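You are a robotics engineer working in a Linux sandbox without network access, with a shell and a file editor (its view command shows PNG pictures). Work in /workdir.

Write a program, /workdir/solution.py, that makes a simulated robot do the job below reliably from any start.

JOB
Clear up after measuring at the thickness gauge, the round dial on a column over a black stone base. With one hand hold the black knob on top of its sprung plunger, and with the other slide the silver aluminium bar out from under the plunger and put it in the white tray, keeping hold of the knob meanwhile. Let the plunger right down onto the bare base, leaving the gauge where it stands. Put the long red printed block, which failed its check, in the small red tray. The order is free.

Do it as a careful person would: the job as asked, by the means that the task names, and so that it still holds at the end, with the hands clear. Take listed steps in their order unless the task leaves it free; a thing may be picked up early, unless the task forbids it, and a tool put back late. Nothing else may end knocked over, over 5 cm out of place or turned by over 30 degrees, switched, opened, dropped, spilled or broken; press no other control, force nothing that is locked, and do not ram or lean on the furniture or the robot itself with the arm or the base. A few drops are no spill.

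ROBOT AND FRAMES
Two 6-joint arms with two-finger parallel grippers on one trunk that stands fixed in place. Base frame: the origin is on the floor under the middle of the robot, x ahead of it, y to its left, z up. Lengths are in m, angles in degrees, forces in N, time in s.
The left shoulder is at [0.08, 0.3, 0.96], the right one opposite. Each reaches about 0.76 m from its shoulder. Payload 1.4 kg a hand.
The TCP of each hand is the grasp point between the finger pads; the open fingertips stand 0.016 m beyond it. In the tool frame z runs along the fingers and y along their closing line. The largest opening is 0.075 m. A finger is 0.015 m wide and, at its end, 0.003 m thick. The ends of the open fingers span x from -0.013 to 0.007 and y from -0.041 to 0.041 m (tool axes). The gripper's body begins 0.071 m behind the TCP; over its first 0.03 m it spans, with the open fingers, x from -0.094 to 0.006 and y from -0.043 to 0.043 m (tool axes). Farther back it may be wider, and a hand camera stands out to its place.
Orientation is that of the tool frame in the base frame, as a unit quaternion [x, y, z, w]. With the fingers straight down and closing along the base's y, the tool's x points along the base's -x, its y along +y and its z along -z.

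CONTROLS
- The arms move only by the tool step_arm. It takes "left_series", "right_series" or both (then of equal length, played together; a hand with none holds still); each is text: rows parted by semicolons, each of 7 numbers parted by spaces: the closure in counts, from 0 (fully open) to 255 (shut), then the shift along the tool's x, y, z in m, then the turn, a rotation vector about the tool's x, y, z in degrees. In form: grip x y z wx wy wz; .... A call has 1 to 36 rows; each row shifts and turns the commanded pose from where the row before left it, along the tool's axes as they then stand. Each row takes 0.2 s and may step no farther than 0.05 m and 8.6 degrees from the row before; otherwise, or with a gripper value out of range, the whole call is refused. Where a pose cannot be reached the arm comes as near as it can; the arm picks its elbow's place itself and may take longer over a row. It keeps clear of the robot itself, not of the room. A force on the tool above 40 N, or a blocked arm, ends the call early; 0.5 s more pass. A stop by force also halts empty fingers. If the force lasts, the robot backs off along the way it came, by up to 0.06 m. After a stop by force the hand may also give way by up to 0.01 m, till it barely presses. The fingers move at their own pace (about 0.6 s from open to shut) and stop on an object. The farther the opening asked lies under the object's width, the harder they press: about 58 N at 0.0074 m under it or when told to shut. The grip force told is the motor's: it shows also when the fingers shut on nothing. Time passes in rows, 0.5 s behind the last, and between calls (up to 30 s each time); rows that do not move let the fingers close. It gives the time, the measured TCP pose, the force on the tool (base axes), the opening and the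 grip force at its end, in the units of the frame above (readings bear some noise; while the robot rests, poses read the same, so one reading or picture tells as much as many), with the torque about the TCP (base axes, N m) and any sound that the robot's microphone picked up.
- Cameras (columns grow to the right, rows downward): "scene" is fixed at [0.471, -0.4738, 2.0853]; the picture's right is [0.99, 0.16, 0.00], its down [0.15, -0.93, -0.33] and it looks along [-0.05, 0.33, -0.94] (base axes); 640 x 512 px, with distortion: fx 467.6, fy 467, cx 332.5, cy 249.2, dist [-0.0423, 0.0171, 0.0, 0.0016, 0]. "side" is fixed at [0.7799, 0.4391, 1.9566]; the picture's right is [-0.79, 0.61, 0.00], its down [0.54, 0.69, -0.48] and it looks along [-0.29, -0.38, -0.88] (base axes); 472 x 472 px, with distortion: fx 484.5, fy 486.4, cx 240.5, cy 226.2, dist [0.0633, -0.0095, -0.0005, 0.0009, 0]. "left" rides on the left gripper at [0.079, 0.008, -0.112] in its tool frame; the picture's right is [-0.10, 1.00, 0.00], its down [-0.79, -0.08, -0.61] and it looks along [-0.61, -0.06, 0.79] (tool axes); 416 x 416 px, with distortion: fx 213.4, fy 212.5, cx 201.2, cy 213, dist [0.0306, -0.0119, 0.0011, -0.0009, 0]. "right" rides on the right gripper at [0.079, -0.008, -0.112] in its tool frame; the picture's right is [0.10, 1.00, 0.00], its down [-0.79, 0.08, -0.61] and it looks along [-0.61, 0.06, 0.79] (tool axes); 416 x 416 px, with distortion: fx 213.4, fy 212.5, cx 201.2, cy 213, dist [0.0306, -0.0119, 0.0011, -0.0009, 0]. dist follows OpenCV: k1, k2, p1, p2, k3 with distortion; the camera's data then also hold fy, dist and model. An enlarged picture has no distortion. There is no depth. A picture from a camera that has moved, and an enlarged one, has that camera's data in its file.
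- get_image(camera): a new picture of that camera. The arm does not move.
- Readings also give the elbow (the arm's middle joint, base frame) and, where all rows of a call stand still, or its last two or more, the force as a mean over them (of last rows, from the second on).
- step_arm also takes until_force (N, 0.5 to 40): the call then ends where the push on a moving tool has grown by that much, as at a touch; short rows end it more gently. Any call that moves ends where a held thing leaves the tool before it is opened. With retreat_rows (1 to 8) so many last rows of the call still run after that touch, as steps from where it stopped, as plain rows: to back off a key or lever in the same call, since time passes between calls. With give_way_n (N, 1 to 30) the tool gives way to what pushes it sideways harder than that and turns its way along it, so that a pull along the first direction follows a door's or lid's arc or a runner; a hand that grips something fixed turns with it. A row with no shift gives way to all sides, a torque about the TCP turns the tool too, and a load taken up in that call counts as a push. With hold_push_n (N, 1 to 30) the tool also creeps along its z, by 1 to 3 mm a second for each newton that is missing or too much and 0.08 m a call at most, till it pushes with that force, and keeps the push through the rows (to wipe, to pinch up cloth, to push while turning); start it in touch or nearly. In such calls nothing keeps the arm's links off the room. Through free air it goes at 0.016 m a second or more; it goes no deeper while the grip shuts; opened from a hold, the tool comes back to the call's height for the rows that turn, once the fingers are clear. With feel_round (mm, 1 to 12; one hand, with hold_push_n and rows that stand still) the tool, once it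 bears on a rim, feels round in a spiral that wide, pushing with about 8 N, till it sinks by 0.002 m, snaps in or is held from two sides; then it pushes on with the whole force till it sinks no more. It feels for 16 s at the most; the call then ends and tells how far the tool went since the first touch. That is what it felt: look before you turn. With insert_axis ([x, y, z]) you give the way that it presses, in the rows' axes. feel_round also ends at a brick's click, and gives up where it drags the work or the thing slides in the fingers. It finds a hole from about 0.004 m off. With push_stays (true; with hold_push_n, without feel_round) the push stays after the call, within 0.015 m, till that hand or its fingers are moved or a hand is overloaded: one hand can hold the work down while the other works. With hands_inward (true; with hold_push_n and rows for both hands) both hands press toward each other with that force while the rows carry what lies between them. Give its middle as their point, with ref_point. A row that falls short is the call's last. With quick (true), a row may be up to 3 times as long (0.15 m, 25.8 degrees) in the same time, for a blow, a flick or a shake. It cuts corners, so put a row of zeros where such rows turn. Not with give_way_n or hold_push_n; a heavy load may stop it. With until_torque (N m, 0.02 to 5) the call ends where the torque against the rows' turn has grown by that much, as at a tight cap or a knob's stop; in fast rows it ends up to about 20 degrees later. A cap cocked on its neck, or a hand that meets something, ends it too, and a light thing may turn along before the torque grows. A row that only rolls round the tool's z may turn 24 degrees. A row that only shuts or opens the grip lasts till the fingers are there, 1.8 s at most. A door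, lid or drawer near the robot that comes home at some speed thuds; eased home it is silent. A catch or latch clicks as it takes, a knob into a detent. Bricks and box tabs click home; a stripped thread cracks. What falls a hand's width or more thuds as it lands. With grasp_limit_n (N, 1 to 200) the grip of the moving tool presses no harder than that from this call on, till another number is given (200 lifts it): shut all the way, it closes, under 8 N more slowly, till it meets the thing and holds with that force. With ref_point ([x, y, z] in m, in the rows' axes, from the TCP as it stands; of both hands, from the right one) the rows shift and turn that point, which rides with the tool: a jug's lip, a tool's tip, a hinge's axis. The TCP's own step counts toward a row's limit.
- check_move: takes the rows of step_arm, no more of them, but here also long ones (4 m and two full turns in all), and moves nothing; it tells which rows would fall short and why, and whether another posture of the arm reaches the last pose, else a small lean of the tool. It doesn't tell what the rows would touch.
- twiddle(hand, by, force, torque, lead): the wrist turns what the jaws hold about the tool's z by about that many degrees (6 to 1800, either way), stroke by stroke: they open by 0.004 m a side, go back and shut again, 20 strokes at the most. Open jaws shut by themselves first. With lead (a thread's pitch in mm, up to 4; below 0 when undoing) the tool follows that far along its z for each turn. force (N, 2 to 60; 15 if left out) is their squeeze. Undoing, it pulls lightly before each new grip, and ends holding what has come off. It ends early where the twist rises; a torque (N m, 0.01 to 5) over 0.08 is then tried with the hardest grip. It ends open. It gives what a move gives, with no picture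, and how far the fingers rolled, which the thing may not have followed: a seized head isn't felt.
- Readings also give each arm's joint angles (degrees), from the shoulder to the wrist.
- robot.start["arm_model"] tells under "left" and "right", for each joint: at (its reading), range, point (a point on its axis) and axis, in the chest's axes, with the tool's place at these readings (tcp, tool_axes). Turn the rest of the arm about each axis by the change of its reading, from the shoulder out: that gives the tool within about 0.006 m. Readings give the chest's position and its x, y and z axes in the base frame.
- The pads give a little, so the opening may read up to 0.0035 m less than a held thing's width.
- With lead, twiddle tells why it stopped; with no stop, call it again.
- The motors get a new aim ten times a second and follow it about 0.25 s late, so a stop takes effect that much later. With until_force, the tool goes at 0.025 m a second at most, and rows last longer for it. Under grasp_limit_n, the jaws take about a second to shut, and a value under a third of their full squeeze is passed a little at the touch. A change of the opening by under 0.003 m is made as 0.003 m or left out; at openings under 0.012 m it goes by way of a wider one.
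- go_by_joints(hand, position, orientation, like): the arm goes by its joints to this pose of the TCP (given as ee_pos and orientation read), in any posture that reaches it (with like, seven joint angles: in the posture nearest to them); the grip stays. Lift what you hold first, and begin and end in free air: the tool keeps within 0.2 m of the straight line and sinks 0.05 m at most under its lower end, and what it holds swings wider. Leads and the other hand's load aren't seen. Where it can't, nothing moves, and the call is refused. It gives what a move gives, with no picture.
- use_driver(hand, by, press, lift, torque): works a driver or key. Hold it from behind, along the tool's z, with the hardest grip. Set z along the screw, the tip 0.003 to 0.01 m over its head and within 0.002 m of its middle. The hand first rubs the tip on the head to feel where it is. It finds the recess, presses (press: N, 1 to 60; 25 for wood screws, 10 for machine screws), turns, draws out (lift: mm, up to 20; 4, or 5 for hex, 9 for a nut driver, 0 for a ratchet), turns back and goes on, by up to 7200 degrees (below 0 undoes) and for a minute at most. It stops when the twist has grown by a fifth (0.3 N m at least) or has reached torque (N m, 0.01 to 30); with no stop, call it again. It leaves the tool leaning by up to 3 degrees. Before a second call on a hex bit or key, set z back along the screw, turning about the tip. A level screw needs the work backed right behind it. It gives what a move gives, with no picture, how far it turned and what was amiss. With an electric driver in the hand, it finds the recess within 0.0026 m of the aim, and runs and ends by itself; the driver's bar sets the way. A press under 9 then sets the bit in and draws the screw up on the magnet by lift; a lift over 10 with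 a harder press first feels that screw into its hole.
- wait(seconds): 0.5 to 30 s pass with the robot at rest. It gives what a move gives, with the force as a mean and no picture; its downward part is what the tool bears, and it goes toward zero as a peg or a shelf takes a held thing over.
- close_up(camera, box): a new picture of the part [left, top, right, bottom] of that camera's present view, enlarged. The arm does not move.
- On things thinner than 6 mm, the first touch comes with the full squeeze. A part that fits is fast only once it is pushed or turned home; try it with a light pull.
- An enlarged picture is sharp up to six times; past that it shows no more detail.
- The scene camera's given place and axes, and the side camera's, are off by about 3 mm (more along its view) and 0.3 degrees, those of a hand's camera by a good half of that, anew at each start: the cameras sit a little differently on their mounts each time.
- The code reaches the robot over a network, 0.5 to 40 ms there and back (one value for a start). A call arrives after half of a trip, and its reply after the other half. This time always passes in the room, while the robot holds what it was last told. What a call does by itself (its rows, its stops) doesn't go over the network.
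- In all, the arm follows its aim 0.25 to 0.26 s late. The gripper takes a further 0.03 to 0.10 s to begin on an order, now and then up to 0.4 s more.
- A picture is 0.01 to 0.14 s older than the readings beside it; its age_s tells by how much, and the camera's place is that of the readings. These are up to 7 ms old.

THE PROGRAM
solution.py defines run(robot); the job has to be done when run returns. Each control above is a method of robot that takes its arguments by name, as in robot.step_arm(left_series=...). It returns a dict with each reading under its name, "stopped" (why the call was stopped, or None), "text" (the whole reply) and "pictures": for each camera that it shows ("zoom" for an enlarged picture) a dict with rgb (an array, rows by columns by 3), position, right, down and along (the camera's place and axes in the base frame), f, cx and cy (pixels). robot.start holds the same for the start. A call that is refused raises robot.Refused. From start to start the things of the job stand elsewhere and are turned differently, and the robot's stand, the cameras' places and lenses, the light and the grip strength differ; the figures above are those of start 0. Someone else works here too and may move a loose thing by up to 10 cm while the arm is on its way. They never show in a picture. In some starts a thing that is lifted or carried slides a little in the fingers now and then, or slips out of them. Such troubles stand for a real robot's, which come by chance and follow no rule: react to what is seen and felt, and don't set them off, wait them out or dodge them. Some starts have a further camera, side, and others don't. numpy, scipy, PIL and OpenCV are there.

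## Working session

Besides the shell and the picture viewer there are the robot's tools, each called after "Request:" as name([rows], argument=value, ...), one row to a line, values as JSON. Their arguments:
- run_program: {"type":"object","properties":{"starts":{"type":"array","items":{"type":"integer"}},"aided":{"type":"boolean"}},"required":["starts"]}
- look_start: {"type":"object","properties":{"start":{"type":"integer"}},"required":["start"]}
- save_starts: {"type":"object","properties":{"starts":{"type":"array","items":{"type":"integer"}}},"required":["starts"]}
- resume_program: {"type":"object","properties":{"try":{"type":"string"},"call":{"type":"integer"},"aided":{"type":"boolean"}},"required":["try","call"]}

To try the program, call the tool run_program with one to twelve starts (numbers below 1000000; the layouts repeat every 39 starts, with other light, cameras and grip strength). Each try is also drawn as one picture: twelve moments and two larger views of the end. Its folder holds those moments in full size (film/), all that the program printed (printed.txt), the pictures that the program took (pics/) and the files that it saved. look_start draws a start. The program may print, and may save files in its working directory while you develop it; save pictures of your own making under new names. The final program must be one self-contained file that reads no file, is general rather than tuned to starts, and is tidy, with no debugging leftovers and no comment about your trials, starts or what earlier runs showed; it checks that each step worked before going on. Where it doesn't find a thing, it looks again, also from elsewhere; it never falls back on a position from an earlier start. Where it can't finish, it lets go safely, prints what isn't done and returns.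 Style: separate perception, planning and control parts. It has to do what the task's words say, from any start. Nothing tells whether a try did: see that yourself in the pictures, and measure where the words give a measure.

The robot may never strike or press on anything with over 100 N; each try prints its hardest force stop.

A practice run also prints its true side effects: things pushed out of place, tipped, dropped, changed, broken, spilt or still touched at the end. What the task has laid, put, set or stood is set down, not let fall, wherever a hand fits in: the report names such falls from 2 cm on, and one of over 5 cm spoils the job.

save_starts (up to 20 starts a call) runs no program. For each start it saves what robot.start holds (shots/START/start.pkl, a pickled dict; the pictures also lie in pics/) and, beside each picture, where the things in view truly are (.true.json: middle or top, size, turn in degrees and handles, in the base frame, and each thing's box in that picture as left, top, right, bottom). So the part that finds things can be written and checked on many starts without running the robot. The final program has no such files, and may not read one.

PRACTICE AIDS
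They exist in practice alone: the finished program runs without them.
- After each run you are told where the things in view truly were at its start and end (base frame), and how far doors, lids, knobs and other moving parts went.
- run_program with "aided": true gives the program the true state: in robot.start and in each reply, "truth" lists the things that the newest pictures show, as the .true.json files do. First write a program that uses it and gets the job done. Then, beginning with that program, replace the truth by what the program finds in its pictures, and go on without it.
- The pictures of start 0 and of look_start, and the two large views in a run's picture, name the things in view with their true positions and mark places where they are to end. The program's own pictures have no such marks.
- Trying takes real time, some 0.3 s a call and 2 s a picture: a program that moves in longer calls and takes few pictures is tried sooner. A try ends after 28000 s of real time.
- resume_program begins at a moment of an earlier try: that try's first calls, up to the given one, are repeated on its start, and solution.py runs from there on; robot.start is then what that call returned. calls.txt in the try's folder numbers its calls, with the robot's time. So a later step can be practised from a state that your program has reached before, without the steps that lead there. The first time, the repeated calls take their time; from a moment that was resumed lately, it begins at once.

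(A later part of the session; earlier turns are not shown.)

```bash
cd /workdir/dev; cat src/40_paths.py src/45_plans.py
```

```text
# ======================================================================================
# Planning: free space and paths
# ======================================================================================

REST = np.array([0, -15, 110, 55, 90, 0.0])
# In the frame of the bench's front edge: the bench, and the room behind the strip that is worked
# on, which is left to small parts and to machines.
WORK_STRIP = 0.29
FURNITURE = Thing("furniture", None, (3, 3, 0), [Box((0, 1), (-1.2, 1.2), (-BENCH, 0))])
BACK_OF_BENCH = Thing("back of the bench", None, (3, 3, 0), [
    Box((WORK_STRIP, 1), (-1.2, 1.2), (0, 0.045)), Box((0.4, 1), (-1.2, 1.2), (0, 0.5))])


class Space:
    """What an arm has to keep clear of: the bench, things, and the other arm. The pose of the
    bench's front edge may still be unknown."""

    def __init__(self, things, bench, other=None):
        self.things, self.bench = things, bench
        self.fixed = [] if bench is None else [FURNITURE.at(bench), BACK_OF_BENCH.at(bench)]
        self.other = None if other is None else other[other[:, 3] > 0]

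    def including(self, thing):
        return Space(self.things + [thing], self.bench, self.other)

    def gaps(self, spheres):
        centres, radii = spheres[:, :3], spheres[:, 3]
        gaps = np.min([thing.distance(centres) for thing in self.fixed] or [centres[:, 2] - BENCH], axis=0)
        for thing in self.things:
            near = np.linalg.norm(centres - thing.middle, axis=1) < np.linalg.norm(thing.size) / 2 + 0.1
            if near.any():
                gaps[near] = np.minimum(gaps[near], thing.distance(centres[near]))
        if self.other is not None:
            spans = np.linalg.norm(centres[:, None] - self.other[:, :3], axis=2) - self.other[:, 3]
            gaps = np.minimum(gaps, spans.min(1))
        return gaps - radii

    def clearance(self, arm, q, hand):
        """The least distance of the arm from anything, its own upper links included."""
        spheres = arm.spheres(q, hand)
        own, links = spheres[:len(hand)], spheres[len(hand):len(hand) + 11]
        spans = np.linalg.norm(own[:, None, :3] - links[:, :3], axis=2) - links[:, 3] - own[:, 3:]
        return min(self.gaps(np.vstack([own, spheres[len(hand) + 3:]])).min(), spans.min() + 0.03)


def at_rest(swing):
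    """The arm drawn back, with its first joint at this angle."""
    return REST + (swing, 0, 0, 0, 0, 0)


def passable(arm, ends, hand, space, margin):
    """A test for the postures on a way: they keep the margin, or less where they are near an
    end that itself lies closer to things."""
    gaps = [(arm.tool(q), space.clearance(arm, q, hand)) for q in ends]

    def allowed(q):
        if joint_room(q) < min(1.5, *map(joint_room, ends)):
            return False
        T = arm.tool(q)
        least = min(margin, *(0.7 * gap - 0.001 + 0.12 * apart(T, end)[0] for end, gap in gaps))
        return space.clearance(arm, q, hand) >= least

    return allowed


def find_path(arm, start, goal, hand, space, margin):
    """Corner points of a free path in joint space, or None."""
    allowed = passable(arm, (start, goal), hand, space, margin)

    def free(a, b):
        count = int(np.abs((b - a) * (1, 1, 1, 0.6, 0.5, 0.3)).max() / 1.5) + 2
        shares = np.linspace(0, 1, count + 1)[1:-1]
        return all(allowed(a + (b - a) * share) for share in shares[np.argsort(np.abs(shares - 0.5))])

    def length(*corners):
        return sum(np.linalg.norm((b - a) * (1, 1, 1, 0.5, 0.4, 0.25)) for a, b in zip(corners, corners[1:]))

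    if free(start, goal):
        return [start, goal]
    random = np.random.default_rng(0)
    vias = [REST]
    for _ in range(400):
        share = np.clip(random.uniform(-0.3, 1.3), 0, 1)
        scatter = random.standard_normal(6) * (15, 20, 20, 20, 15, 15) * random.random()
        vias.append(np.clip(start + (goal - start) * share + scatter, JOINT_LOW + 4, JOINT_HIGH - 4))
    first, last = [], []
    for via in sorted(filter(allowed, vias), key=lambda via: length(start, via, goal))[:120]:
        onward, back = free(via, goal), free(start, via)
        if onward and back:
            return [start, via, goal]
        first += [via] * back
        last += [via] * onward
    for a, b in sorted(itertools.product(first, last), key=lambda pair: length(start, *pair, goal))[:80]:
        if free(a, b):
            return [start, a, b, goal]
    return None


def any_path(arm, start, goal, hand, space):
    """A free path, if need be a narrow one or one on which the arm is first drawn back; or None."""
    for stops in ((start, goal), (start, at_rest(start[0]), at_rest(goal[0]), goal)):
        legs = [find_path(arm, a, b, hand, space, 0.03) or find_path(arm, a, b, hand, space, 0.012)
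                for a, b in zip(stops, stops[1:])]
        if all(legs):
            return [start] + [q for leg in legs for q in leg[1:]]
    return None


def low_path(arm, start, goal, hand, space, margin=0.012):
    """A path on which the TCP goes straight, arching no higher than it has to, or None."""
    allowed = passable(arm, (start, goal), hand, space, margin)
    a, b = arm.tool(start)[:3, 3], arm.tool(goal)[:3, 3]
    shares = np.linspace(0, 1, int(np.abs(goal - start).max() / 2) + 8)[1:-1]
    for arch in (0, 0.01, 0.02, 0.035, 0.06):
        path = [arm.joints(pose(arm.tool(start + (goal - start) * share)[:3, :3],
                                a + (b - a) * share + arch * np.sin(np.pi * share) ** 0.6 * Z)) for share in shares]
        if all(map(allowed, path)):
            return [start, *path, goal]
    return None


def straight_path(arm, start, goal, steps=8):
    """A path on which the tool goes straight to a pose, or None."""
    first = arm.tool(start)
    path = [arm.joints(between(first, goal, share)) for share in np.linspace(0, 1, steps + 1)[1:]]
    return [start, *path] if min(map(joint_room, path)) > min(0, joint_room(start) - 1) else None


def way_out(arm, start, hand, space):
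    """A short path that leads from among the things, upward if nothing is in the way."""
    T = arm.tool(start)
    back = np.cross(Z, T[:3, 1])

    def room(path):
        return sum(min(space.clearance(arm, q, hand), 0.015) for q in path)

    shifts = (0.035 * Z, 0.035 * Z + 0.012 * back, -0.05 * T[:3, 2], 0.05 * back + 0.005 * Z)
    paths = [straight_path(arm, start, shifted(T, shift)) for shift in shifts]
    swings = ((0, -4, 0, 0, 0, 0), (-5, -1, 0, 0, 0, 0), (5, -1, 0, 0, 0, 0), (0, -11, 17, -6, 0, 0))
    paths += [list(np.linspace(start, start + swing, 9)) for swing in swings]
    return max(filter(None, paths), key=room)


def eased(arm, path, pace):
    """Postures along a path, at most pace (m) apart at the tool, starting and ending softly."""
    fine = np.vstack([np.linspace(a, b, int(np.abs(b - a).max() / 3) + 1, endpoint=False)
                      for a, b in zip(path, path[1:])] + [path[-1]])
    poses = [arm.tool(q) for q in fine]
    spans = np.array(list(itertools.starmap(apart, zip(poses, poses[1:])))) / (pace, 170 * pace)
    spans = np.maximum(spans.max(1), np.abs(np.diff(fine, axis=0)).max(1) / (250 * pace))
    effort = np.concatenate([[0], np.cumsum(spans + 1e-6)])
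    for count in itertools.count(1):
        speed = np.minimum(np.minimum(np.arange(count) + 1, count - np.arange(count)) / 3, 1)
        if speed.sum() >= effort[-1]:
            marks = np.cumsum(speed) / speed.sum() * effort[-1]
            return np.array([np.interp(marks, effort, angles) for angles in fine.T]).T


# ======================================================================================
# Planning: where to look from, how to take hold and how to set down
# ======================================================================================

HOVER = 0.009                      # of fingers or load over what they are about to go down beside
GRIP_DEPTH = 0.013                 # of the fingertips under a thing's top
KNOB_LIFT = 0.012
HANDY, AWKWARD = 6.4, 8            # costs up to which a way of laying a thing down is planned, and kept
LET_GO = 0.005                     # how much wider than a thing the fingers open over a tray
SNUG = 0.004                       # play under which a thing goes into a tray nose first
PAD_SPAN = 0.027                   # length over which a slanting finger lies against a thing
WALL_GAP = 0.028                   # opening of the fingers that go down round a wall
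SKEWS = (0, -10, 10, -20, 20, -30, 30)         # by which the fingers may meet a thing and turn it
COMFORT = np.array([6, 6, 14, 6, 6, 6])        # degrees of room at which a joint costs 1

# tool: the tool's pose in the thing's frame.
Grasp = collections.namedtuple("Grasp", "tool width opening")
# The load's poses in the tray's frame as it passes the rim and as it is let go, and what the hand
# may miss them by, along its heading and across it.
Berth = collections.namedtuple("Berth", "entry release tolerance")


def strain(q):
    """Cost of a posture; it grows toward the ends of the joints' ranges."""
    if joint_room(q) < 2.5:
        return np.inf
    return ((COMFORT / (q - JOINT_LOW)) ** 2 + (COMFORT.min() / (JOINT_HIGH - q)) ** 2).sum()


def strain_over(arm, T, shift):
    """The greatest strain on motors or links in a pose and in that pose shifted."""
    return max(strain(model.joints(place)) for model in (arm, Arm(arm.side)) for place in (T, shifted(T, shift)))


def crowding(gap, least=0.002):
    return (0.004 / gap) ** 2 if gap > least else np.inf


def cheapest(options, extra, floor=0.0):
    """The best of (cost, option) pairs and its whole cost; extra(option) is the part of the
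    cost that is slow to work out, and seldom under the floor."""
    best, least = None, np.inf
    for cost, option in sorted(options, key=lambda pair: pair[0]):
        if cost + floor >= least:
            break
        cost += extra(option)
        if cost < least:
            best, least = option, cost
    return best, least


def pinch(rotation, place, tips):
    """The tool with its pads over a place and its lowest fingertip at the given height."""
    lowest = (finger_points(FINGER[:2], 0, 1) @ rotation[2]).min()
    return pose(rotation, (*(place - rotation[:2] @ PAD), tips - lowest))


def viewpoint(arm, point, heading, pitch, space):
    """A posture with the fingers pointing at a point from a safe distance, about as given."""
    straight = (arm.heading_to(point) - heading + 180) % 360 - 180
    options = []
    for back, share, steepness in itertools.product((0.08, 0.1, 0.13, 0.16, 0.2), np.linspace(0, 1, 6), (0, -10, 10, -20)):
        rotation = tool_rotation(heading + share * straight, pitch + share * (50 - pitch) + steepness)
        T = pose(rotation, point - back * rotation[:, 2])
        options.append((strain_over(arm, T, 0.01 * Z) + 20 * back + share + abs(steepness) / 30, arm.joints(T)))
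    hand = hand_spheres(OPEN)
    return cheapest(options, lambda q: crowding(space.clearance(arm, q, hand), 0.035))[0]


def gripped(thing, T, grasp):
    """A thing in the tool frame, once the fingers at T have shut on it and squared it up."""
    load = inverse(T) @ thing.pose
    across = load[:3, np.abs(load[1, :2]).argmax()]
    squaring = Rotation.align_vectors([Y], [across * np.sign(across[1])])[0].as_rotvec()
    load = swivel(PAD, 1, np.degrees(squaring)) @ load
    return thing.at(shifted(load, -apply(load @ grasp.tool, PAD)[1] * Y))


def skewed(tool, width, skew, room):
    """A grasp that meets a thing askew by some degrees, with some room beside the fingers."""
    span = width / np.cos(np.radians(skew)) + PAD_SPAN * abs(np.tan(np.radians(skew)))
    return Grasp(swivel(apply(tool, PAD), skew) @ tool, width, min(span + room, OPEN))


def holds(thing, leaning=False):
    """Tool poses and widths for pinching a lying thing from above, at its middle or toward its
    nearer end. At the farthest reach the fingers take it by the very edge. Of a leaning thing
    they may take the farther end, and less of its height."""
    for heading, pitch in itertools.product((0, 90, 180, 270), range(30, 125, 5)):
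        along, across = np.abs(thing.size[:2] @ turn(Z, heading)[:2, :2])
        offsets = [0, 0.27 * along] if along > across and (pitch < 60 or leaning) else [0]
        offsets += [-0.27 * along] if leaning else [along / 2 - 0.007] if pitch < 40 else []
        for offset, depth in itertools.product(offsets, (GRIP_DEPTH, 0.008)[:1 + leaning]) if across < OPEN else ():
            place = -offset * turn(Z, heading)[:2, 0]
            yield pinch(tool_rotation(heading, pitch), place, thing.size[2] - depth), across


def off_centre(thing, tool):
    """Cost of holding a thing away from its middle; it leaps where little of the pads is on it."""
    offset = np.abs(apply(tool, PAD)[:2])
    return 20 * offset.sum() + 5 * ((thing.size[:2] / 2 - offset).min() < 0.009)


def approach(arm, thing, tool, width, space, skews=SKEWS):
    """The best grasp that leads to a hold, and its cost. That favours a square grasp with room
    beside the fingers, a steep hand and the thing's middle."""
    options = []
    for skew in skews if width < OPEN - 0.02 else (0,):
        for room in (0.026,) if skew else (0.012, 0.026):
            grasp = skewed(tool, width, skew, room)
            options.append((strain_over(arm, thing.pose @ grasp.tool, 0.04 * Z) + (skew / 15) ** 2
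                            + 0.008 / (grasp.opening - width), grasp))

    def crowded(grasp):
        stages = [(0, grasp.opening)]
        stages += [] if thing.level else [(0.035, grasp.opening), (0, (grasp.opening + width) / 2), (0, width)]
        return crowding(min(space.clearance(arm, arm.joints(shifted(thing.pose @ grasp.tool, rise * Z)),
                                            hand_spheres(opening, 0.005, 0.004)) for rise, opening in stages))

    best, cost = cheapest(options, crowded)
    return best, cost + ((heading_and_pitch(tool)[1] - 65) / 45) ** 2 + off_centre(thing, tool)


def beds(kind, tray):
    """The ways in which a thing lies in the middle of a tray with play all round: (yaw, play)."""
    yaws = np.arange(0, 360, 3)
    plays = np.array([(tray.size[:2] / 2 - TRAY_WALL - np.abs(turn(Z, yaw)[:2, :2]) @ kind.size[:2] / 2).min()
                      for yaw in yaws])
    return [(yaw, play) for yaw, play in zip(yaws, plays) if play > 0.62 * plays.max()]


def berths(load, tray):
    """Ways to lower the load, whose pose is that in the tool frame, to the floor of a tray. A snug
    fit is entered nose first and on a slant, so that the nose finds the wall."""
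    by_ends = abs(load.pose[1, 0]) > 0.7
    for yaw, play in beds(load, tray):
        if play > SNUG:
            tilts, slant, tolerance = range(-20, 21, 5), 0, (min(play / 3, 0.003),) * 2
        elif by_ends:
            tilts, slant, tolerance = (0,), 0, (0.002, play / 3)
        else:
            tilts, slant, tolerance = (-12, 12), 1, (0.0017, 0.0013)
        for tilt in tilts:
            lying = load.at(pose(turn(Z, yaw) @ turn(Y, tilt)))
            nose = slant * np.sign(tilt) * turn(Z, yaw)[:, 0]
            centred = shifted(lying.pose, (*-lying.middle[:2], -lying.corners()[:, 2].min()))
            yield Berth(shifted(centred, tray.size[2] * Z - 0.0025 * nose),
                        shifted(centred, TRAY_FLOOR * Z + 0.007 * nose), tolerance)


def placement(arm, load, width, tray, space, near=None):
    """The best berth in which the load is let go as low as the fingers can follow, and its cost."""
    to_tool, options = inverse(load.pose), []
    for berth in berths(load, tray):
        T = tray.pose @ berth.release @ to_tool
        way_in = difference(T, tray.pose @ berth.entry @ to_tool)[0] + 2 * HOVER * Z
        fall = load.at(berth.release).middle[2] - TRAY_FLOOR - load.size[2] / 2
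        cost = (strain_over(arm, T, way_in) + fall / 0.008 + (0.0008 / min(berth.tolerance)) ** 2
                + (min(heading_and_pitch(T)[1] - 55, 0) / 30) ** 2)
        options.append((cost + (0 if near is None else apart(T, near)[1] / 15), berth))
    hand = hand_spheres(width + LET_GO, 0.003, 0.005)

    def rise(berth):
        spheres = carried(tray.pose @ berth.release @ to_tool, hand)
        return next((height for height in np.arange(0, 0.017, 0.001)
                     if space.gaps(spheres + (0, 0, height, 0)).min() > 0.0025), np.inf)

    def extra(berth):
        height, snug = rise(berth), min(berth.tolerance) < SNUG / 3
        tail = load.at(berth.release).corners()[:, 2].max() - load.size[2] + height
        return height / 0.008 + (max(tail - tray.size[2] + 0.002, 0) / 0.002 if snug else 0)

    best, cost = cheapest(options, extra)
    return best and best._replace(release=shifted(best.release, rise(best) * Z)), cost


def free_spots(thing, space, origin):
    """Poses on the bench near the origin that keep a thing apart from all others."""
    beside = apply(inverse(space.bench), origin)[1]
    for x, y in itertools.product((0.06, 0.09, 0.13), beside + np.linspace(-0.25, 0.25, 11)):
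        spot = space.bench @ pose(place=(x, y, 0))
        if all(other.distance(spot[None, :3, 3])[0] > thing.size[0] / 2 + 0.02 for other in space.things):
            yield from (spot @ pose(turn(Z, yaw)) for yaw in range(0, 360, 15))


def stopover(arm, load, tray, space, origin):
    """The tool's pose for setting its load down on the bench, near the origin, and its cost. If
    there is a tray, the load has to lie so that it can be taken anew in a way that serves for that."""
    suited = [(tool, width) for tool, width in (holds(load) if tray else ())
              if placement(arm, load.at(inverse(tool)), width, tray, space)[1] < HANDY]
    if tray and not suited:
        return None, np.inf
    hand = hand_spheres(OPEN, padding=0.004)
    leanings = {tilt: load.at(pose()).tipped(Y, tilt).pose @ inverse(load.pose) for tilt in (0, -8, 8, -16, 16)}
    options = [(strain_over(arm, spot @ tool, 0.03 * Z) + 4 * np.linalg.norm(spot[:2, 3] - origin[:2]) + abs(tilt) / 4,
                (spot, spot @ tool)) for spot in free_spots(load, space, origin) for tilt, tool in leanings.items()]

    def extra(option):
        spot, T = option
        if space.clearance(arm, arm.joints(T), hand) < 0.003:
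            return np.inf
        return min((approach(arm, load.at(spot), *hold, space, (0,))[1] for hold in suited), default=0)

    best, cost = cheapest(options, extra, 2.5)
    return best and best[1], cost


def grasps(arm, thing, space):
    """All ways of taking a lying thing: their cost, the grasp, and the thing in the tool frame."""
    for tool, width in holds(thing, not thing.level):
        grasp, cost = approach(arm, thing, tool, width, space)
        if grasp:
            yield cost, grasp, thing.at(inverse(tool))


def choose_grasp(arm, thing, tray, space, near=None):
    """The best grasp that also serves to lay the thing in the tray; failing that, the best one
    that serves for a stopover; or None."""
    options = [(cost + (0 if near is None else apart(thing.pose @ grasp.tool, near)[1] / 15), (grasp, load))
               for cost, grasp, load in grasps(arm, thing, space)]

    def direct(option):
        cost = placement(arm, option[1], option[0].width, tray, space)[1]
        return cost if cost < HANDY else np.inf

    best, least = cheapest(options, direct)
    for cost, (grasp, load) in sorted(options, key=lambda pair: pair[0])[:3]:
        if least > cost + AWKWARD and stopover(arm, load, tray, space, thing.middle)[1] < np.inf:
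            return grasp
    return best and best[0]


def knob_grasp(arm, plunger, space):
    """The tool's pose for holding the knob, in the plunger's frame, and its cost."""
    knob = apply(plunger.pose, KNOB_HEIGHT * Z)
    options = []
    for swing, pitch in itertools.product((0, -15, 15, -30, 30), (15, 5, 25, -5)):
        rotation = tool_rotation(arm.heading_to(knob) + swing, pitch)
        T = pose(rotation, knob - rotation @ (PAD / 2))
        options.append((max(strain_over(arm, T, KNOB_LIFT * Z), strain_over(arm, T, -BAR.size[2] * Z))
                        + abs(swing) / 60 + abs(pitch - 15) / 60, T))
    hand = hand_spheres(OPEN)
    best, cost = cheapest(options, lambda T: crowding(space.clearance(arm, arm.joints(T), hand) / 4))
    return (None if best is None else inverse(plunger.pose) @ best), cost


def last_rest(bar, gauge, way):
    """The shift that draws the bar this way as far as the gauge's base still bears it, or None
    if it is about there."""
    bounds = gauge.size[:2] / 2 - 0.012
    wanted = apply(inverse(gauge.pose), bar.middle + 0.1 * way)
    shift = apply(gauge.pose, (*np.clip(wanted[:2], -bounds, bounds), wanted[2])) - bar.middle
    return shift if np.linalg.norm(shift) > 0.012 else None


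def end_grasp(arm, bar, gauge, space):
    """A grasp of the bar from its nearer end, and its cost. Where the arm cannot line up with the
    bar, it is askew. The grasp that is kept for the tray is as far in as there is room for."""
    end = np.sign((arm.root - bar.middle) @ bar.pose[:3, 0])
    heading = 90 + 90 * end
    swing = np.clip((arm.heading_to(bar.middle) - yaw_of(bar.pose) - heading + 180) % 360 - 180, -42, 42)
    care = 1.0 if (bar.middle - gauge.middle) @ bar.pose[:3, 0] * end > 0.025 else 0.3
    options = []
    for pitch, inset, share in itertools.product(range(8, 52, 2), np.arange(0.012, 0.05, 0.004), (0, 0.4, 0.7, 0.85, 1)):
        tool = pinch(tool_rotation(heading, pitch), np.array([end * (bar.size[0] / 2 - inset), 0]), 0.005)
        grasp = skewed(tool, bar.size[1], share * swing, 0.02)
        T = bar.pose @ grasp.tool
        poise = 25 * (0.05 - inset) + min((pitch - 39) ** 2 / 64, abs(pitch - 39) / 8)
        options.append((strain_over(arm, T, 0.05 * np.cross(Z, T[:3, 1])) + 8 * share + care * poise, grasp))

    def extra(grasp):
        T, hand = bar.pose @ grasp.tool, hand_spheres(grasp.opening, 0.005)
        beside = (hand[:, 3] == 0) & (apply(grasp.tool, hand[:, :3])[:, 2] < bar.size[2])
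        gaps = [space.gaps(carried(backed(T, way), hand[~beside])).min() for way in (0, 0.03, 0.06)]
        return 4 * crowding(min(gaps)) + crowding(space.clearance(arm, arm.joints(T), hand)) / 10

    return cheapest(options, extra)


def extraction(arm, bar, gauge, space):
    """The cost of taking the bar off the gauge, its last grasp, and the bar in the tool frame."""
    total = 0.0
    for _ in range(2):
        grasp, cost = end_grasp(arm, bar, gauge, space)
        if grasp is None:
            return np.inf, None, None
        T = bar.pose @ grasp.tool
        load, total = gripped(bar, T, grasp), total + cost
        shift = last_rest(load.at(T @ load.pose), gauge, np.cross(Z, T[:3, 1]))
        if shift is None:
            break
        bar = load.at(shifted(T, shift) @ load.pose)
    return total, grasp, load


# ======================================================================================
# Planning: sliding a tray within reach
# ======================================================================================

def in_place(T, home):
    """Whether a tray has gone so little from its place that it may be left there."""
    distance, angle = apart(T, home)
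    return distance < 0.042 and angle < 25


def wall_holds(tray):
    """Tool poses for pinching a wall of a tray from above, some way in from its nearer end, with
    their costs."""
    for heading, side in itertools.product((0, 90, 180, 270), (-1, 1)):
        rotation = turn(Z, heading)[:2, :2]
        along, across = np.abs(tray.size[:2] @ rotation) / 2
        for pitch, (inset, depth) in itertools.product(range(27, 90, 6), ((0.024, 0.007), (0.028, 0.007), (0.036, 0.012))):
            place = rotation @ (inset - along, side * (across - TRAY_WALL / 2))
            yield 0.014 / depth + ((pitch - 65) / 45) ** 2, pinch(tool_rotation(heading, pitch), place, tray.size[2] - depth)


def wall_grasp(arm, tray, goal, space):
    """The best grasp of a wall for sliding a tray to the goal, and its cost."""
    options, hand, crowded = [], hand_spheres(WALL_GAP, 0.003, 0.003), space.including(tray)
    for cost, tool in wall_holds(tray):
        cost += strain_over(arm, goal @ tool, 0.03 * Z)
        for skew in (0, -15, 15, -30, 30) if cost < np.inf else ():
            first = swivel(apply(tool, PAD), skew) @ tool
            options.append((cost + strain_over(arm, tray.pose @ first, 0.03 * Z) + (skew / 25) ** 2, (first, tool)))

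    def extra(option):
        first, last = arm.joints(tray.pose @ option[0]), arm.joints(goal @ option[1])
        return crowding(crowded.clearance(arm, first, hand)) + crowding(space.clearance(arm, last, hand))

    best, cost = cheapest(options, extra)
    return best and Grasp(best[0], TRAY_WALL, WALL_GAP), cost


def slides_freely(tray, goal, space):
    """Whether a tray stays on the bench and apart from other things on its way to the goal."""
    rim = along_outline(*tray.size[:2] / 2, 0.005, 0.01, 0.01)[:, :3]

    def room(T):
        points = apply(T, rim)
        return min(apply(inverse(space.bench), points)[:, 0].min(),
                   *(thing.distance(points).min() for thing in space.things))

    return min(room(between(tray.pose, goal, share)) for share in (0.25, 0.5, 0.75, 1)) > min(room(tray.pose), 0.01) - 0.001


def tray_places(arm, tray, home, loads, space):
    """Poses near its home in which a tray serves for one of the loads, as grasps() gives them,
    with their costs. A tray that its load fills has to stay in place: it could not be slid back."""
    snug = beds(loads[0][2], tray)[0][1] < SNUG
    for distance, bearing, spin in itertools.product((0.02, 0.035, 0.08, 0.11, 0.14), (0, -25, 25), range(-44, 45, 11)):
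        way = -turn(Z, arm.heading_to(home[:3, 3]) + bearing)[:, 0]
        T = shifted(swivel(home[:3, 3], spin) @ home, distance * way)
        if (in_place(T, home) or not snug) and slides_freely(tray, T, space):
            there = space.including(tray.at(T))
            laying = [(cost, placement(arm, load, grasp.width, tray.at(T), there)[1]) for cost, grasp, load in loads]
            cost = min((sum(pair) for pair in laying if pair[1] < HANDY), default=np.inf)
            yield cost + 3 * distance + abs(spin) / 200 + 3 * (not in_place(T, home)), T
```

```bash
cd /workdir; awk '$1+0>=10 && $1+0<=140' runs/017_start299/log.txt | grep -vE "settle|creep|recover" | cut -c1-150 | head -90; cat dev/fv.py; cat dev/hooks.py | head -120
```

```text
  15.7    open r [] 74.9 0.0
  15.7 view r block
  18.3   mount right 0.81 [ 0.5  0.6 -0.9]
  18.3   look#9 r block 0 [0.34] [283] corr [0. 0. 0.] [0. 0. 0.] own [ 0.7 -1.1 -0.4]
  21.2   look#10 r block 0 [0.32] [253] corr [0. 0. 0.] [0. 0. 0.] own [ 1.3 -2.1 -0.5]
  21.2 SETBACK the block is not where it was
  21.2 put r block,red tray
  21.2 trace r block
  21.2 inspect r block
  22.4    open r [] 74.9 0.0
  25.2   round none
  25.2   round#11 0.054 False 0.30/136 [ 0.62  -0.276  0.873] tilt 0
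  25.2 locate r block
  25.2   examine#13 scene block 0.67 [ 0.638 -0.291  0.872] 31 [0.31]
  25.2 pick r block,red tray
  25.2 locate r red tray
  25.2   examine#14 scene red tray 0.62 [ 0.622 -0.395  0.873] -16 [0.62]
  25.2    plan choose_grasp w40 o66 hp[ 0. 45.] x-19
  65.3    open r [] 74.9 0.0
  65.3 view r block
  67.6   look#15 r block 1 [0.62] [185] corr [-15.8  -2.7  -8.9] [ 3.1 -3.4  2.5] own [ 0.8  0.3 -0.3]
  67.6   examine#16 side red tray 0.64 [ 0.623 -0.396  0.873] -16 [0.64]
  67.6    plan choose_grasp w40 o66 hp[ 0. 45.] x-19
  67.6 reach_down r block
  69.8    open r ['66.0'] 65.9 0.0
  72.2   look#17 r block 1 [0.67] [273] corr [-2.  -4.9 13.6] [ 0.8 -1.6  0. ] own [ 0.9  0.7 -0.1]
  72.2 align r block
  83.7   look#18 r block 1 [0.67] [301] corr [1.5 1.5 0.2] [0.1 0.3 1. ] own [-0.4 -0.3 -0.6]
  91.7   look#19 r block 1 [0.66] [314] corr [0.9 0.4 0.8] [ 0.1 -0.1  0.2] own [-0.4 -0.1 -0.2]
  99.3   look#20 r block 1 [0.67] [306] corr [ 0.1  1.2 -0.7] [0.1 0.2 0.2] own [-0.3 -0.4 -0.3]
 107.0   look#21 r block 1 [0.66] [311] corr [ 0.   1.5 -0.1] [0.  0.  0.2] own [-0.1 -0.6 -0.2]
 114.6   look#22 r block 1 [0.66] [308] corr [-0.3  1.1 -0.4] [-0.   0.2  0.2] own [-0.2 -0.4 -0.3]
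 122.2   look#23 r block 1 [0.66] [305] corr [ 0.1  0.9 -1.1] [-0.1  0.2  0.1] own [-0.5 -0.4 -0.2]
 122.2 descend r 
 126.4 SETBACK something is in the way of the right hand
 128.4 put r block,red tray
 128.4 trace r block
 128.4 locate r block
 128.4 pick r block,red tray
 128.4 locate r red tray
 128.4    plan choose_grasp w40 o66 hp[ 0. 40.] x-19
 130.2    open r [] 74.9 0.0
 130.2 view r block
 132.3   look#24 r block 0 [0.3] [279] corr [0. 0. 0.] [0. 0. 0.] own [-0.5 -1.3  0.8]
 135.1   look#25 r block 0 [0.32] [283] corr [0. 0. 0.] [0. 0. 0.] own [-0.6 -1.2  0.4]
 135.1 SETBACK the block is not where it was
 137.3 put r block,red tray
 137.3 trace r block
 137.3 inspect r block
 138.2    open r [] 74.9 0.0
import sys,cv2,numpy as np,glob
sys.path.insert(0,'/workdir/dev')
d=sys.argv[1];size=int(sys.argv[2]);ks=sys.argv[3:]
d=sorted(glob.glob('/workdir/runs/'+d+'*'))[-1]
ims=[cv2.imread(f'{d}/fit{int(k):03d}.jpg') for k in ks]
ims=[cv2.resize(i,None,fx=size/i.shape[0],fy=size/i.shape[0],interpolation=cv2.INTER_AREA) for i in ims]
cols=max(1,1500//max(i.shape[1] for i in ims));w=max(i.shape[1] for i in ims)
ims=[np.pad(i,((0,size-i.shape[0]),(0,w-i.shape[1]),(0,0))) for i in ims];cols=min(cols,len(ims))
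while len(ims)%cols: ims.append(0*ims[0])
cv2.imwrite('/workdir/view/a.png',np.vstack([np.hstack(ims[i:i+cols]) for i in range(0,len(ims),cols)]))


# ---------------- dev hooks
import pickle,time,traceback
np.set_printoptions(precision=4,suppress=True,linewidth=200)
_L={'follow':[],'fits':[],'pic':None,'n':0,'rig':None,'truth':None}
_F=open('log.txt','w');_print=print
def print(*a,**k):
    k.pop('file',None);_print(*a,file=_F,**k);_F.flush()
def _wrap(cls,name,after=None,before=None):
    old=getattr(cls,name)
    def new(self,*a,**k):
        if before: before(self,*a,**k)
        r=old(self,*a,**k)
        if after: after(self,r,*a,**k)
        return r
    setattr(cls,name,new)
def _t(): return '%6.1f'%_L['rig'].readings['t']
def _nm(a): return ','.join(getattr(x,'name',getattr(x,'side','')) for x in a if hasattr(x,'name') or hasattr(x,'side'))
class _Px:
    def __init__(s,r): s._r=r
    def __getattr__(s,n): return getattr(s._r,n)
    def close_up(s,**k):
        r=s._r.close_up(**k);t=r.get('truth')
        if isinstance(t,dict): t=t.get('things',t)
        _L['truth']=t;_L['cam']=k['camera'];return r
def _rig(self,r,robot): _L['rig']=self;self.robot=_Px(robot)
_wrap(Rig,'__init__',_rig)
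def _step(self,r,**k):
    ex=[f'{a}: {b}' for a,b in self.readings.items() if a=='stopped' and b or 'reach' in a or 'sound' in a or 'hear' in a]
    if r or ex: print(_t(),'  !!',r,ex)
_wrap(Rig,'step',_step)
def _fol(self,r,post):
    _L['follow'].append((self.side,_L['rig'].readings['t'],np.array(post),self.joints,self.way,self.sag.copy(),self.order,self.closure,_L['rig'].readings[self.side+'_contact_force']))
_wrap(Hand,'follow',_fol)
def _set0(self,*a,**k): _L['n']=len(_L['follow']);_L['m']=difference(self.pose,a[0])[0]
def _set(self,r,goal,w,*a,**k):
    if len(_L['follow'])>_L['n']: print(_t(),'   settle',self.side[0],len(_L['follow'])-_L['n'],np.round(1000*_L['m'],1),'->',np.round(1000*difference(self.pose,goal)[0],1),'%.1f'%self.miss(goal,w))
_wrap(Hand,'settle',_set,_set0)
def _cr0(self,goal,*a,**k): _L['c']=(len(_L['follow']),self.pose[:3,3],goal)
def _cr(self,r,goal,*a,**k):
    n,p,g=_L['c'];d=g[:3,3]-p;d/=np.linalg.norm(d)+1e-9;P=np.array([self.arm.tool(f[3])[:3,3]-p for f in _L['follow'][n:]]);off=P-np.outer(P@d,d)
    print(_t(),'   creep',self.side[0],len(P),'len %.0f'%(1000*np.linalg.norm(g[:3,3]-p)),'off',np.round(1000*np.linalg.norm(off,axis=1),1),'F',_L['rig'].readings[self.side+'_contact_force'])
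_wrap(Hand,'creep',_cr,_cr0)
def _grip(self,r,*a): print(_t(),'   grip',self.side[0],a,'%.1f'%(1000*self.opening),_L['rig'].readings[self.side+'_grip_force'])
_wrap(Hand,'shut',_grip)
def _op(self,r,*a): print(_t(),'   open',self.side[0],['%.1f'%(1e3*x) for x in a],'%.1f'%(1000*self.opening),_L['rig'].readings[self.side+'_grip_force'])
_wrap(Hand,'open',_op)
def _sol(self,r,*a):
    if _L.get('mute'): return
    p=self.picture;_L['last']=r
    uv=r.linearised(r.amounts,4)[0]
    im=p.rgb[:,:,::-1].copy();im[p.covered>0]=(im[p.covered>0]*0.8+np.array([50,20,0])).astype(np.uint8)
    for u,v in uv: cv2.circle(im,(int(u*16),int(v*16)),10,(0,255,0),-1,cv2.LINE_AA,4)
    for h in _L['rig'].hands.values():
        if h.load and _L['cam']==h.side:
            for u,v in Fit(p,[h.held],[],r.things).linearised(np.zeros(0),4)[0]: cv2.circle(im,(int(u*16),int(v*16)),10,(0,200,255),-1,cv2.LINE_AA,4)
    k=len(_L['fits']);cv2.putText(im,f'{k} {_t()} {r.things[0].name} {r.support[0]:.2f}',(4,16),0,0.55,(255,0,255),2)
    cv2.imwrite(f'fit{k:03d}.jpg',im)
    _L['fits'].append(dict(t=_L['rig'].readings['t'],rgb=cv2.imencode('.png',p.rgb)[1],cov=cv2.imencode('.png',p.covered)[1],eye=p.eye,axes=p.axes,f=p.f,centre=p.centre,start=[(t.name,t.pose) for t in self.start],end=[(t.name,t.pose) for t in r.things],fr=[(g.members,g.pivot,g.twists) for g in self.freedoms],bl=[(t.name,t.pose) for t in self.blockers],support=r.support,seen=r.seen,truth=_L['truth'],cam=_L['cam'],hands={n:(h.pose,h.read_pose,h.joints,h.opening) for n,h in _L['rig'].hands.items()}))
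_wrap(Fit,'solved',_sol)
_lik=likeliest
def likeliest(*a):
    _L['mute']=True;r=_lik(*a);_L['mute']=False;_L.setdefault('lik',[]).append(r);return r
_fi=fit_resting
def fit_resting(*a):
    _L['fi']=_fi(*a);return _L['fi']
def _ml0(self,hand,p): _L['h0']=hand.held;_L['lik']=[]
def _ml(self,r,hand,p):
    a,b=_L['h0'],hand.held;T=hand.pose;ax=np.array([np.cross(T[:3,1],Z),T[:3,1],Z])
    print(_t(),'   load',' '.join('%.2f/%d'%(F.support[0],F.seen[0]) for F in _L['lik']),np.round(1000*ax@(b.middle-a.middle),1),'%.1f'%apart(a.pose,b.pose)[1])
_wrap(Eyes,'measure_load',_ml,_ml0)
def _li(self,r,hand,kind,tray,*a):
    F=_L['fi']
    if F is None: return print(_t(),'  round none')
    _sol(F,F);print(_t(),f'  round#{len(_L["fits"])-1}',tray,r,'%.2f/%d'%(F.support[0],F.seen[0]),np.round(F.things[0].middle,3),'tilt %.0f'%np.degrees(np.arccos(min(F.things[0].pose[2,2],1))))
_wrap(Eyes,'look_round',_li)
def _lk0(self,hand,*a,**k): _L['p0']=hand.pose
def _lk(self,r,hand,*kinds,**k):
    F=_L['last'];sh,sp=difference(_L['p0'],hand.pose)
    print(_t(),f'  look#{len(_L["fits"])-1}',hand.side[0],_nm(kinds),len(r),np.round(F.support,2),F.seen,'corr',np.round(sh*1000,1),np.round(sp,1),'own',np.round(F.amounts[:-6],1))
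_wrap(Eyes,'look',_lk,_lk0)
def _ex(self,r,cam,g): print(_t(),f'  examine#{len(_L["fits"])-1}',cam,g.name,'%.2f'%r[1],np.round(r[0][0].middle,3),'%.0f'%yaw_of(r[0][0].pose),np.round(_L['last'].support,2))
_wrap(Eyes,'examine',_ex)
def _mm(self,r,hand): print(_t(),'  mount',hand.side,'%.2f'%_L['last'].score,None if hand.calibration.mount is None else np.round(1000*hand.calibration.mount[:3,3],1))
_wrap(Eyes,'measure_mount',_mm)
for _n in [n for n in vars(Worker) if not n.startswith('_') and n not in('space','travel','look','check_load','run','fallen','check_knob','plunger_rest','withdraw','choose_end')]:
    _wrap(Worker,_n,None,(lambda n:lambda self,*a,**k:print(_t(),n,self.hand.side[0],_nm(a)))(_n))
_rp=Job.report
def _rep(self,what,sb):
    if sb: _print('NOT DONE',what,sb)
    return _rp(self,what,sb)
Job.report=_rep
def _wf(name,show):
    old=globals()[name]
    def new(*a,**k):
        r=old(*a,**k)
        if r is not None and (type(r) is not tuple or r[0] is not None): print(_t(),'   plan',name,show(r))
        return r
    globals()[name]=new
_g=lambda g:'w%.0f o%.0f hp%s x%.0f'%(g.width*1e3,g.opening*1e3,np.round(heading_and_pitch(g.tool)),1e3*apply(g.tool,PAD)[0])
_wf('choose_grasp',_g);_wf('end_grasp',lambda r:_g(r[0])+' c%.1f'%r[1])
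_si=Setback.__init__
def _sb(self,*a): print(_t(),'SETBACK',*a);_print(_t(),str(a[0])[:90]);Exception.__init__(self,*a)
Setback.__init__=_sb
_run=run
def run(robot):
    t=time.time()
    try: _run(robot)
    except Exception as e: traceback.print_exc(file=_F);_print('CRASH',repr(e))
    finally:
        pickle.dump({k:_L[k] for k in('follow','fits')},open('log.pkl','wb'));print('real %.0f s, cpu %.0f'%(time.time()-t,time.process_time()))
```

```bash
cd /workdir; python dev/fv.py 017_start299 300 9 11 13 15 17 19 23 24; awk '$1+0>=136 && $1+0<=200' runs/017_start299/log.txt | grep -vE "settle|creep|recover" | cut -c1-130 | head -30; cat dev/dbg.py
```

```text
 137.3 put r block,red tray
 137.3 trace r block
 137.3 inspect r block
 138.2    open r [] 74.9 0.0
 141.2   round none
 141.2   round#26 0.054 False 0.34/274 [ 0.57  -0.29   0.872] tilt 0
 141.2 locate r block
 141.2   examine#27 side block 0.00 [ 0.649 -0.31   0.873] 29 [0.07]
 141.2   examine#28 scene block -0.59 [ 0.593 -0.407  0.872] -54 [0.12]
 141.2   examine#29 scene block 0.12 [ 0.778 -0.463  0.872] -85 [0.22]
 141.2   examine#30 scene block -0.60 [ 0.657 -0.404  0.872] 51 [0.13]
 141.2   examine#31 scene block 0.13 [0.747 0.679 0.872] -90 [0.42]
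 141.2   examine#32 scene block -0.59 [ 0.655 -0.404  0.872] 51 [0.14]
 141.2   examine#33 scene block 0.05 [0.752 0.277 0.872] -55 [0.11]
 141.2   examine#34 scene block -0.57 [ 0.582 -0.405  0.88 ] -43 [0.13]
 141.2   examine#35 scene block 0.10 [ 0.779 -0.457  0.88 ] -89 [0.24]
 141.2   examine#36 scene block -0.49 [ 0.656 -0.402  0.88 ] 52 [0.18]
 141.2   examine#37 scene block 0.38 [ 0.613 -0.406  0.88 ] -13 [0.46]
 141.2   examine#38 scene block 0.07 [0.766 0.262 0.88 ] -24 [0.17]
 141.2   examine#39 side block -0.51 [ 0.6   -0.4    0.872] 67 [0.18]
 141.2   examine#40 side block -0.33 [ 0.638 -0.41   0.872] 76 [0.36]
 141.2   examine#41 side block -0.51 [ 0.611 -0.372  0.872] -54 [0.15]
 141.2   examine#42 side block -0.43 [ 0.648 -0.412  0.88 ] 73 [0.28]
 141.2   examine#43 side block -0.17 [ 0.578 -0.378  0.88 ] -94 [0.23]
 141.2   examine#45 side block 0.00 [ 0.626 -0.383  0.88 ] -14 [0.76]
 141.2   examine#46 side block 0.16 [ 0.622 -0.396  0.88 ] -32 [0.16]
 141.2   examine#48 side block 0.00 [ 0.627 -0.383  0.88 ] -14 [0.76]
 189.9   examine#49 side block 0.01 [ 0.605 -0.314  0.873] 29 [0.09]
 189.9   examine#51 scene block 0.00 [ 0.622 -0.403  0.872] -13 [0.75]
 189.9   examine#52 scene block 0.14 [ 0.777 -0.453  0.872] -89 [0.22]
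import sys,json,glob,pickle,time,os
import numpy as np,cv2
np.set_printoptions(precision=4,suppress=True,linewidth=170)
def source(upto='99'):
    return ''.join(open(f).read() for f in sorted(glob.glob('/workdir/dev/src/*.py')) if os.path.basename(f)[:2]<=upto)
exec(compile(source(),'solution_src','exec'),globals())
def loadpic(f):
    f=f.rsplit('.',1)[0] if f.endswith(('.png','.json')) else f
    d=json.load(open(f+'.json'));d['rgb']=cv2.imread(f+'.png')[:,:,::-1].copy();return Picture(d)
def draw(pic,things,blockers=(),scale=2,im=None,col=(0,255,0)):
    if im is None:
        im=pic.rgb[:,:,::-1].copy();im[pic.covered>0]=(im[pic.covered>0]*0.7+np.array([70,30,0])).astype(np.uint8)
        im=cv2.resize(im,None,fx=scale,fy=scale,interpolation=cv2.INTER_CUBIC)
    if things:
        uv=Fit(pic,things,[],blockers).linearised(np.zeros(0),4)[0]
        for u,v in (uv+0.5)*scale-0.5: cv2.circle(im,(int(round(u*16)),int(round(v*16))),int(8*scale),col,-1,cv2.LINE_AA,4)
    return im
def grid(ims,cols,out,size=None):
    if size: ims=[cv2.resize(i,None,fx=size/max(i.shape[:2]),fy=size/max(i.shape[:2]),interpolation=cv2.INTER_AREA) for i in ims]
    h=max(i.shape[0] for i in ims);w=max(i.shape[1] for i in ims)
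    ims=[np.pad(i,((0,h-i.shape[0]),(0,w-i.shape[1]),(0,0))) for i in ims]
    while len(ims)%cols: ims.append(np.zeros_like(ims[0]))
    cv2.imwrite(out,np.vstack([np.hstack(ims[i:i+cols]) for i in range(0,len(ims),cols)]))
def shot_truth(s):
    T={}
    for f in glob.glob(f'/workdir/shots/{s%39}/pics/*.true.json'):
        for t in json.load(open(f))['things']: T[t['name']]=t
    return T
def true_things(T):
    b=T['profile offcut'];k=T['thickness gauge lifting knob'];yaw=b['yaw']+90
    g=np.array(k['centre'])-turn(Z,yaw)@[PLUNGER_X,0,0] if 'thickness gauge' not in T else T['thickness gauge']['centre']
    G=standing(g[0],g[1],yaw)
    o={'gauge':GAUGE.at(G),'plunger':PLUNGER.at(G@pose(place=(PLUNGER_X,0,STONE+k['now']))),'bar':BAR.at(standing(*b['centre'][:2],b['yaw'],b['foot_top_z'][0]))}
    for n,th,dy in(('flake tray',WHITE_TRAY,90),('rough printed block',BLOCK,90),('red parts tray',RED_TRAY,0)):
        o[th.name]=th.at(standing(*T[n]['centre'][:2],T[n]['yaw']+dy))
    return o
KINDS={k.name:k for k in(GAUGE,PLUNGER,BAR,BLOCK,WHITE_TRAY,RED_TRAY,FINGERS)}
def runlog(n):
    d=sorted(glob.glob('/workdir/runs/'+n+'*'))[-1];return pickle.load(open(d+'/log.pkl','rb'))
def fitpic(e):
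    p=Picture(dict(rgb=cv2.imdecode(e['rgb'],1),position=e['eye'],right=e['axes'][0],down=e['axes'][1],along=e['axes'][2],f=e['f'],cx=e['centre'][0]+.5,cy=e['centre'][1]+.5));p.covered=cv2.imdecode(e['cov'],0);return p
th_=lambda l:[KINDS[n].at(T) for n,T in l]
def gam(im,g=0.6): return (255*(im/255.)**g).astype(np.uint8)
TN={'gauge':'thickness gauge','plunger':'thickness gauge lifting knob','bar':'profile offcut','white tray':'flake tray','block':'rough printed block','red tray':'red parts tray'}
def tru(e,name):
    for t in e['truth'] or []:
        if t['name']==TN[name]: return t
def refit(e,sub={}):
    g=lambda l:[sub.get(n,KINDS.get(n)).at(T) for n,T in l]
    return Fit(fitpic(e),g(e['start']),[Freedoms(*f) for f in e['fr']],g(e['bl'])).solved()
```

View /workdir/view/a.png

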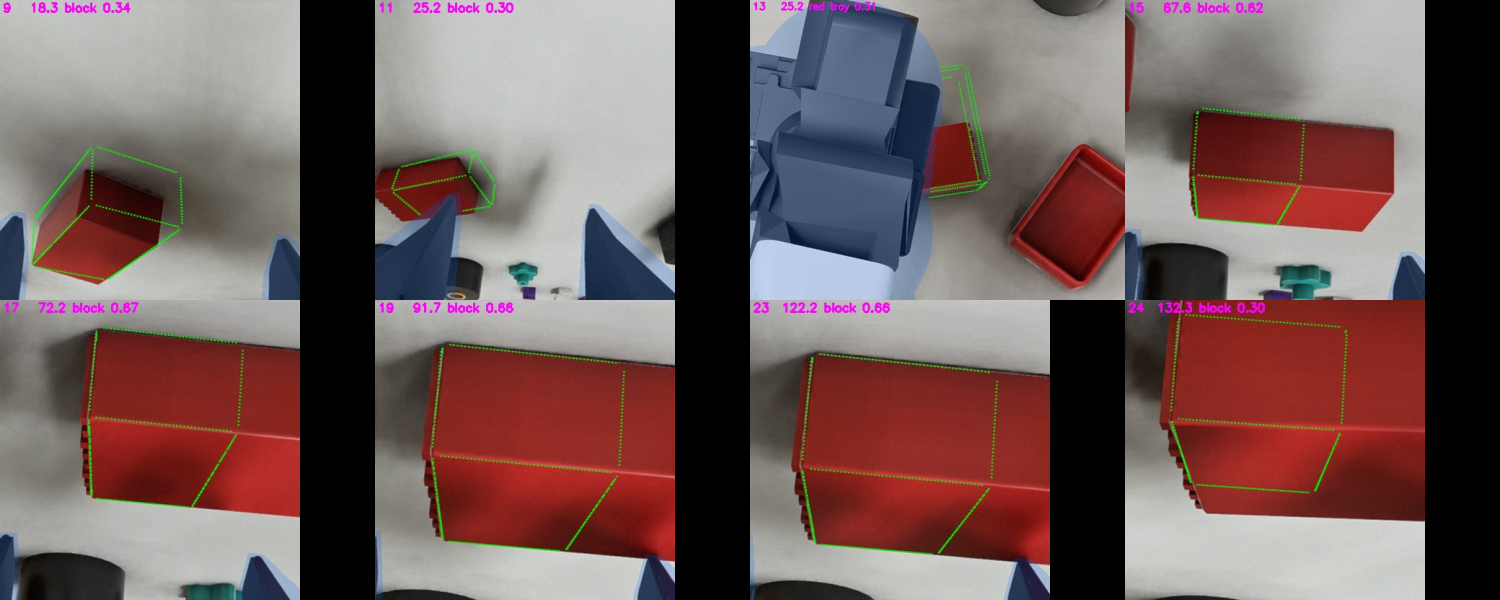

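```bash
cd /workdir; grep -n "white tray is not" runs/017_start302/log.txt | head; T=$(grep "white tray is not" runs/017_start302/log.txt | head -1 | awk '{print int($1)}'); awk -v A=$((T-25)) -v B=$((T+90)) '$1+0>=A && $1+0<=B' runs/017_start302/log.txt | grep -vE "settle|creep|recover" | cut -c1-140 | head -70
```

```text
215: 244.5 SETBACK the white tray is not where it was
235: 258.7 SETBACK the white tray is not where it was
252: 275.9 SETBACK the white tray is not where it was
 222.5    open l [] 74.9 0.0
 222.5 view l bar
 224.5   look#59 l bar 1 [0.83] [752] corr [1.7 0.  0.5] [-0.3 -0.2  0.2] own [-0.2 -0.1 -0.1]
 224.5   examine#60 scene white tray 0.89 [0.663 0.25  0.88 ] 28 [0.89]
 224.5    plan choose_grasp w20 o46 hp[ 0. 50.] x0
 224.5 reach_down l bar
 227.6    open l ['46.0'] 44.8 0.1
 229.4   look#61 l bar 1 [0.79] [528] corr [-0.2  0.   0.3] [-0.3 -0.  -0.1] own [ 0.1 -0.1  0. ]
 229.4 align l bar
 230.6   look#62 l bar 1 [0.76] [564] corr [ 0.1 -0.3 -0.2] [-0.   0.1 -0. ] own [-0.1  0.1  0. ]
 230.6 descend l 
 234.6 take l bar
 236.5    grip l (40,) 19.4 37.0
 236.5 depart l 
 238.2 lay l white tray
 241.1    load 0.75/198 0.78/196 [ 0.1  0.1 -0.6] 0.4
 241.1   look#63 l white tray 0 [0.16] [395] corr [0. 0. 0.] [0. 0. 0.] own [-0.9  0.8  1. ]
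 244.5    load 0.78/197 [ 0.1  0.2 -0.1] 0.2
 244.5   look#64 l white tray 0 [0.18] [395] corr [0. 0. 0.] [0. 0. 0.] own [-1.1  1.5  0.6]
 244.5 SETBACK the white tray is not where it was
 244.5 put l bar,white tray
 244.5 locate l white tray
 244.5   examine#65 side white tray 0.42 [0.644 0.271 0.88 ] 30 [0.42]
 244.5   examine#66 scene white tray 0.28 [0.794 0.673 0.88 ] 1 [0.28]
 244.5   examine#67 scene white tray 0.12 [ 0.696 -0.395  0.88 ] 87 [0.12]
 244.5   examine#68 scene white tray 0.08 [0.678 0.09  0.88 ] -86 [0.08]
 244.5   examine#69 scene white tray 0.26 [ 0.518 -0.033  0.88 ] -0 [0.26]
 244.5   examine#70 scene white tray 0.19 [ 0.627 -0.318  0.88 ] 82 [0.19]
 244.5   examine#71 scene white tray 0.12 [0.78  0.222 0.88 ] 47 [0.12]
 244.5   examine#72 side white tray 0.40 [0.53  0.193 0.88 ] -88 [0.4]
 244.5   examine#73 side white tray 0.11 [0.534 0.196 0.88 ] 89 [0.11]
 244.5   examine#74 side white tray 0.56 [0.517 0.154 0.88 ] -0 [0.56]
 244.5 lay l white tray
 255.2    load 0.65/162 0.67/160 [-0.9  0.  -1.1] 0.1
 255.2   look#75 l white tray 0 [0.35] [280] corr [0. 0. 0.] [0. 0. 0.] own [-0.4 -1.5 -0.2]
 258.7    load 0.68/159 0.69/160 [-0.3  0.  -0.2] 0.2
 258.7   look#76 l white tray 0 [0.34] [279] corr [0. 0. 0.] [0. 0. 0.] own [-0.5 -2.  -0.3]
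 258.7 SETBACK the white tray is not where it was
 258.7 put l bar,white tray
 258.7 locate l white tray
 258.7   examine#77 side white tray 0.63 [0.517 0.152 0.88 ] -0 [0.77]
 258.7 lay l white tray
 262.9    load 0.70/132 0.70/132 [-0.1  0.1 -0.7] 0.6
 262.9   look#78 l white tray 0 [0.35] [255] corr [0. 0. 0.] [0. 0. 0.] own [-0.3 -1.2 -0. ]
 266.2    load 0.67/129 0.67/130 [-0.   0.  -0.2] 0.3
 266.2   look#79 l white tray 1 [0.43] [256] corr [ 3.6 16.  -8.4] [1.5 0.1 1.8] own [-0.6 -1.9  0.4]
 266.2 align l white tray
 272.7    load 0.65/131 0.65/143 [-0.1 -0.1  0.1] 0.3
 272.7   look#80 l white tray 0 [0.34] [233] corr [0. 0. 0.] [0. 0. 0.] own [-0.2 -0.7  0.4]
 275.9    load 0.64/131 0.64/131 [ 0.1 -0.   0.1] 0.1
 275.9   look#81 l white tray 0 [0.37] [224] corr [0. 0. 0.] [0. 0. 0.] own [-0.2 -2.7  0.7]
 275.9 SETBACK the white tray is not where it was
 275.9 put l bar,white tray
 275.9 locate l white tray
 275.9   examine#82 scene white tray 0.86 [0.631 0.299 0.88 ] 30 [0.86]
 275.9 lay l white tray
 281.7    load 0.67/144 0.70/144 [ 0.6  0.1 -0.3] 0.4
 281.7   look#83 l white tray 1 [0.56] [351] corr [  0.5 -17.7   7.2] [-1.5 -0.7 -1.7] own [ 0.1  0.8 -0. ]
 281.7 align l white tray
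 286.6    load 0.75/183 0.75/183 [ 0.4 -0.  -0.1] 0.2
 286.6   look#84 l white tray 1 [0.57] [407] corr [-0.2  0.1  0.2] [ 0.1  0.  -0. ] own [0. 0. 0.]
 286.6 descend l 
 295.8 let_go l 
 296.9    open l ['25.0'] 25.1 0.0
 296.9 rise_from l white tray
 299.0 depart l 
 300.7   look#85 l white tray 1 [0.58] [471] corr [-0.3  0.9 -0.8] [0.2 0.1 0.1] own [ 0.  -0.4 -0.1]
 300.7   round#86 0.021 True 0.84/350 [0.631 0.301 0.874] tilt 0
 300.7 park l 
 304.4 lower_plunger r 
```

```bash
cd /workdir; python dev/fv.py 017_start302 300 63 65 74 75 77 79 82 83
```

```text
(no output)
```

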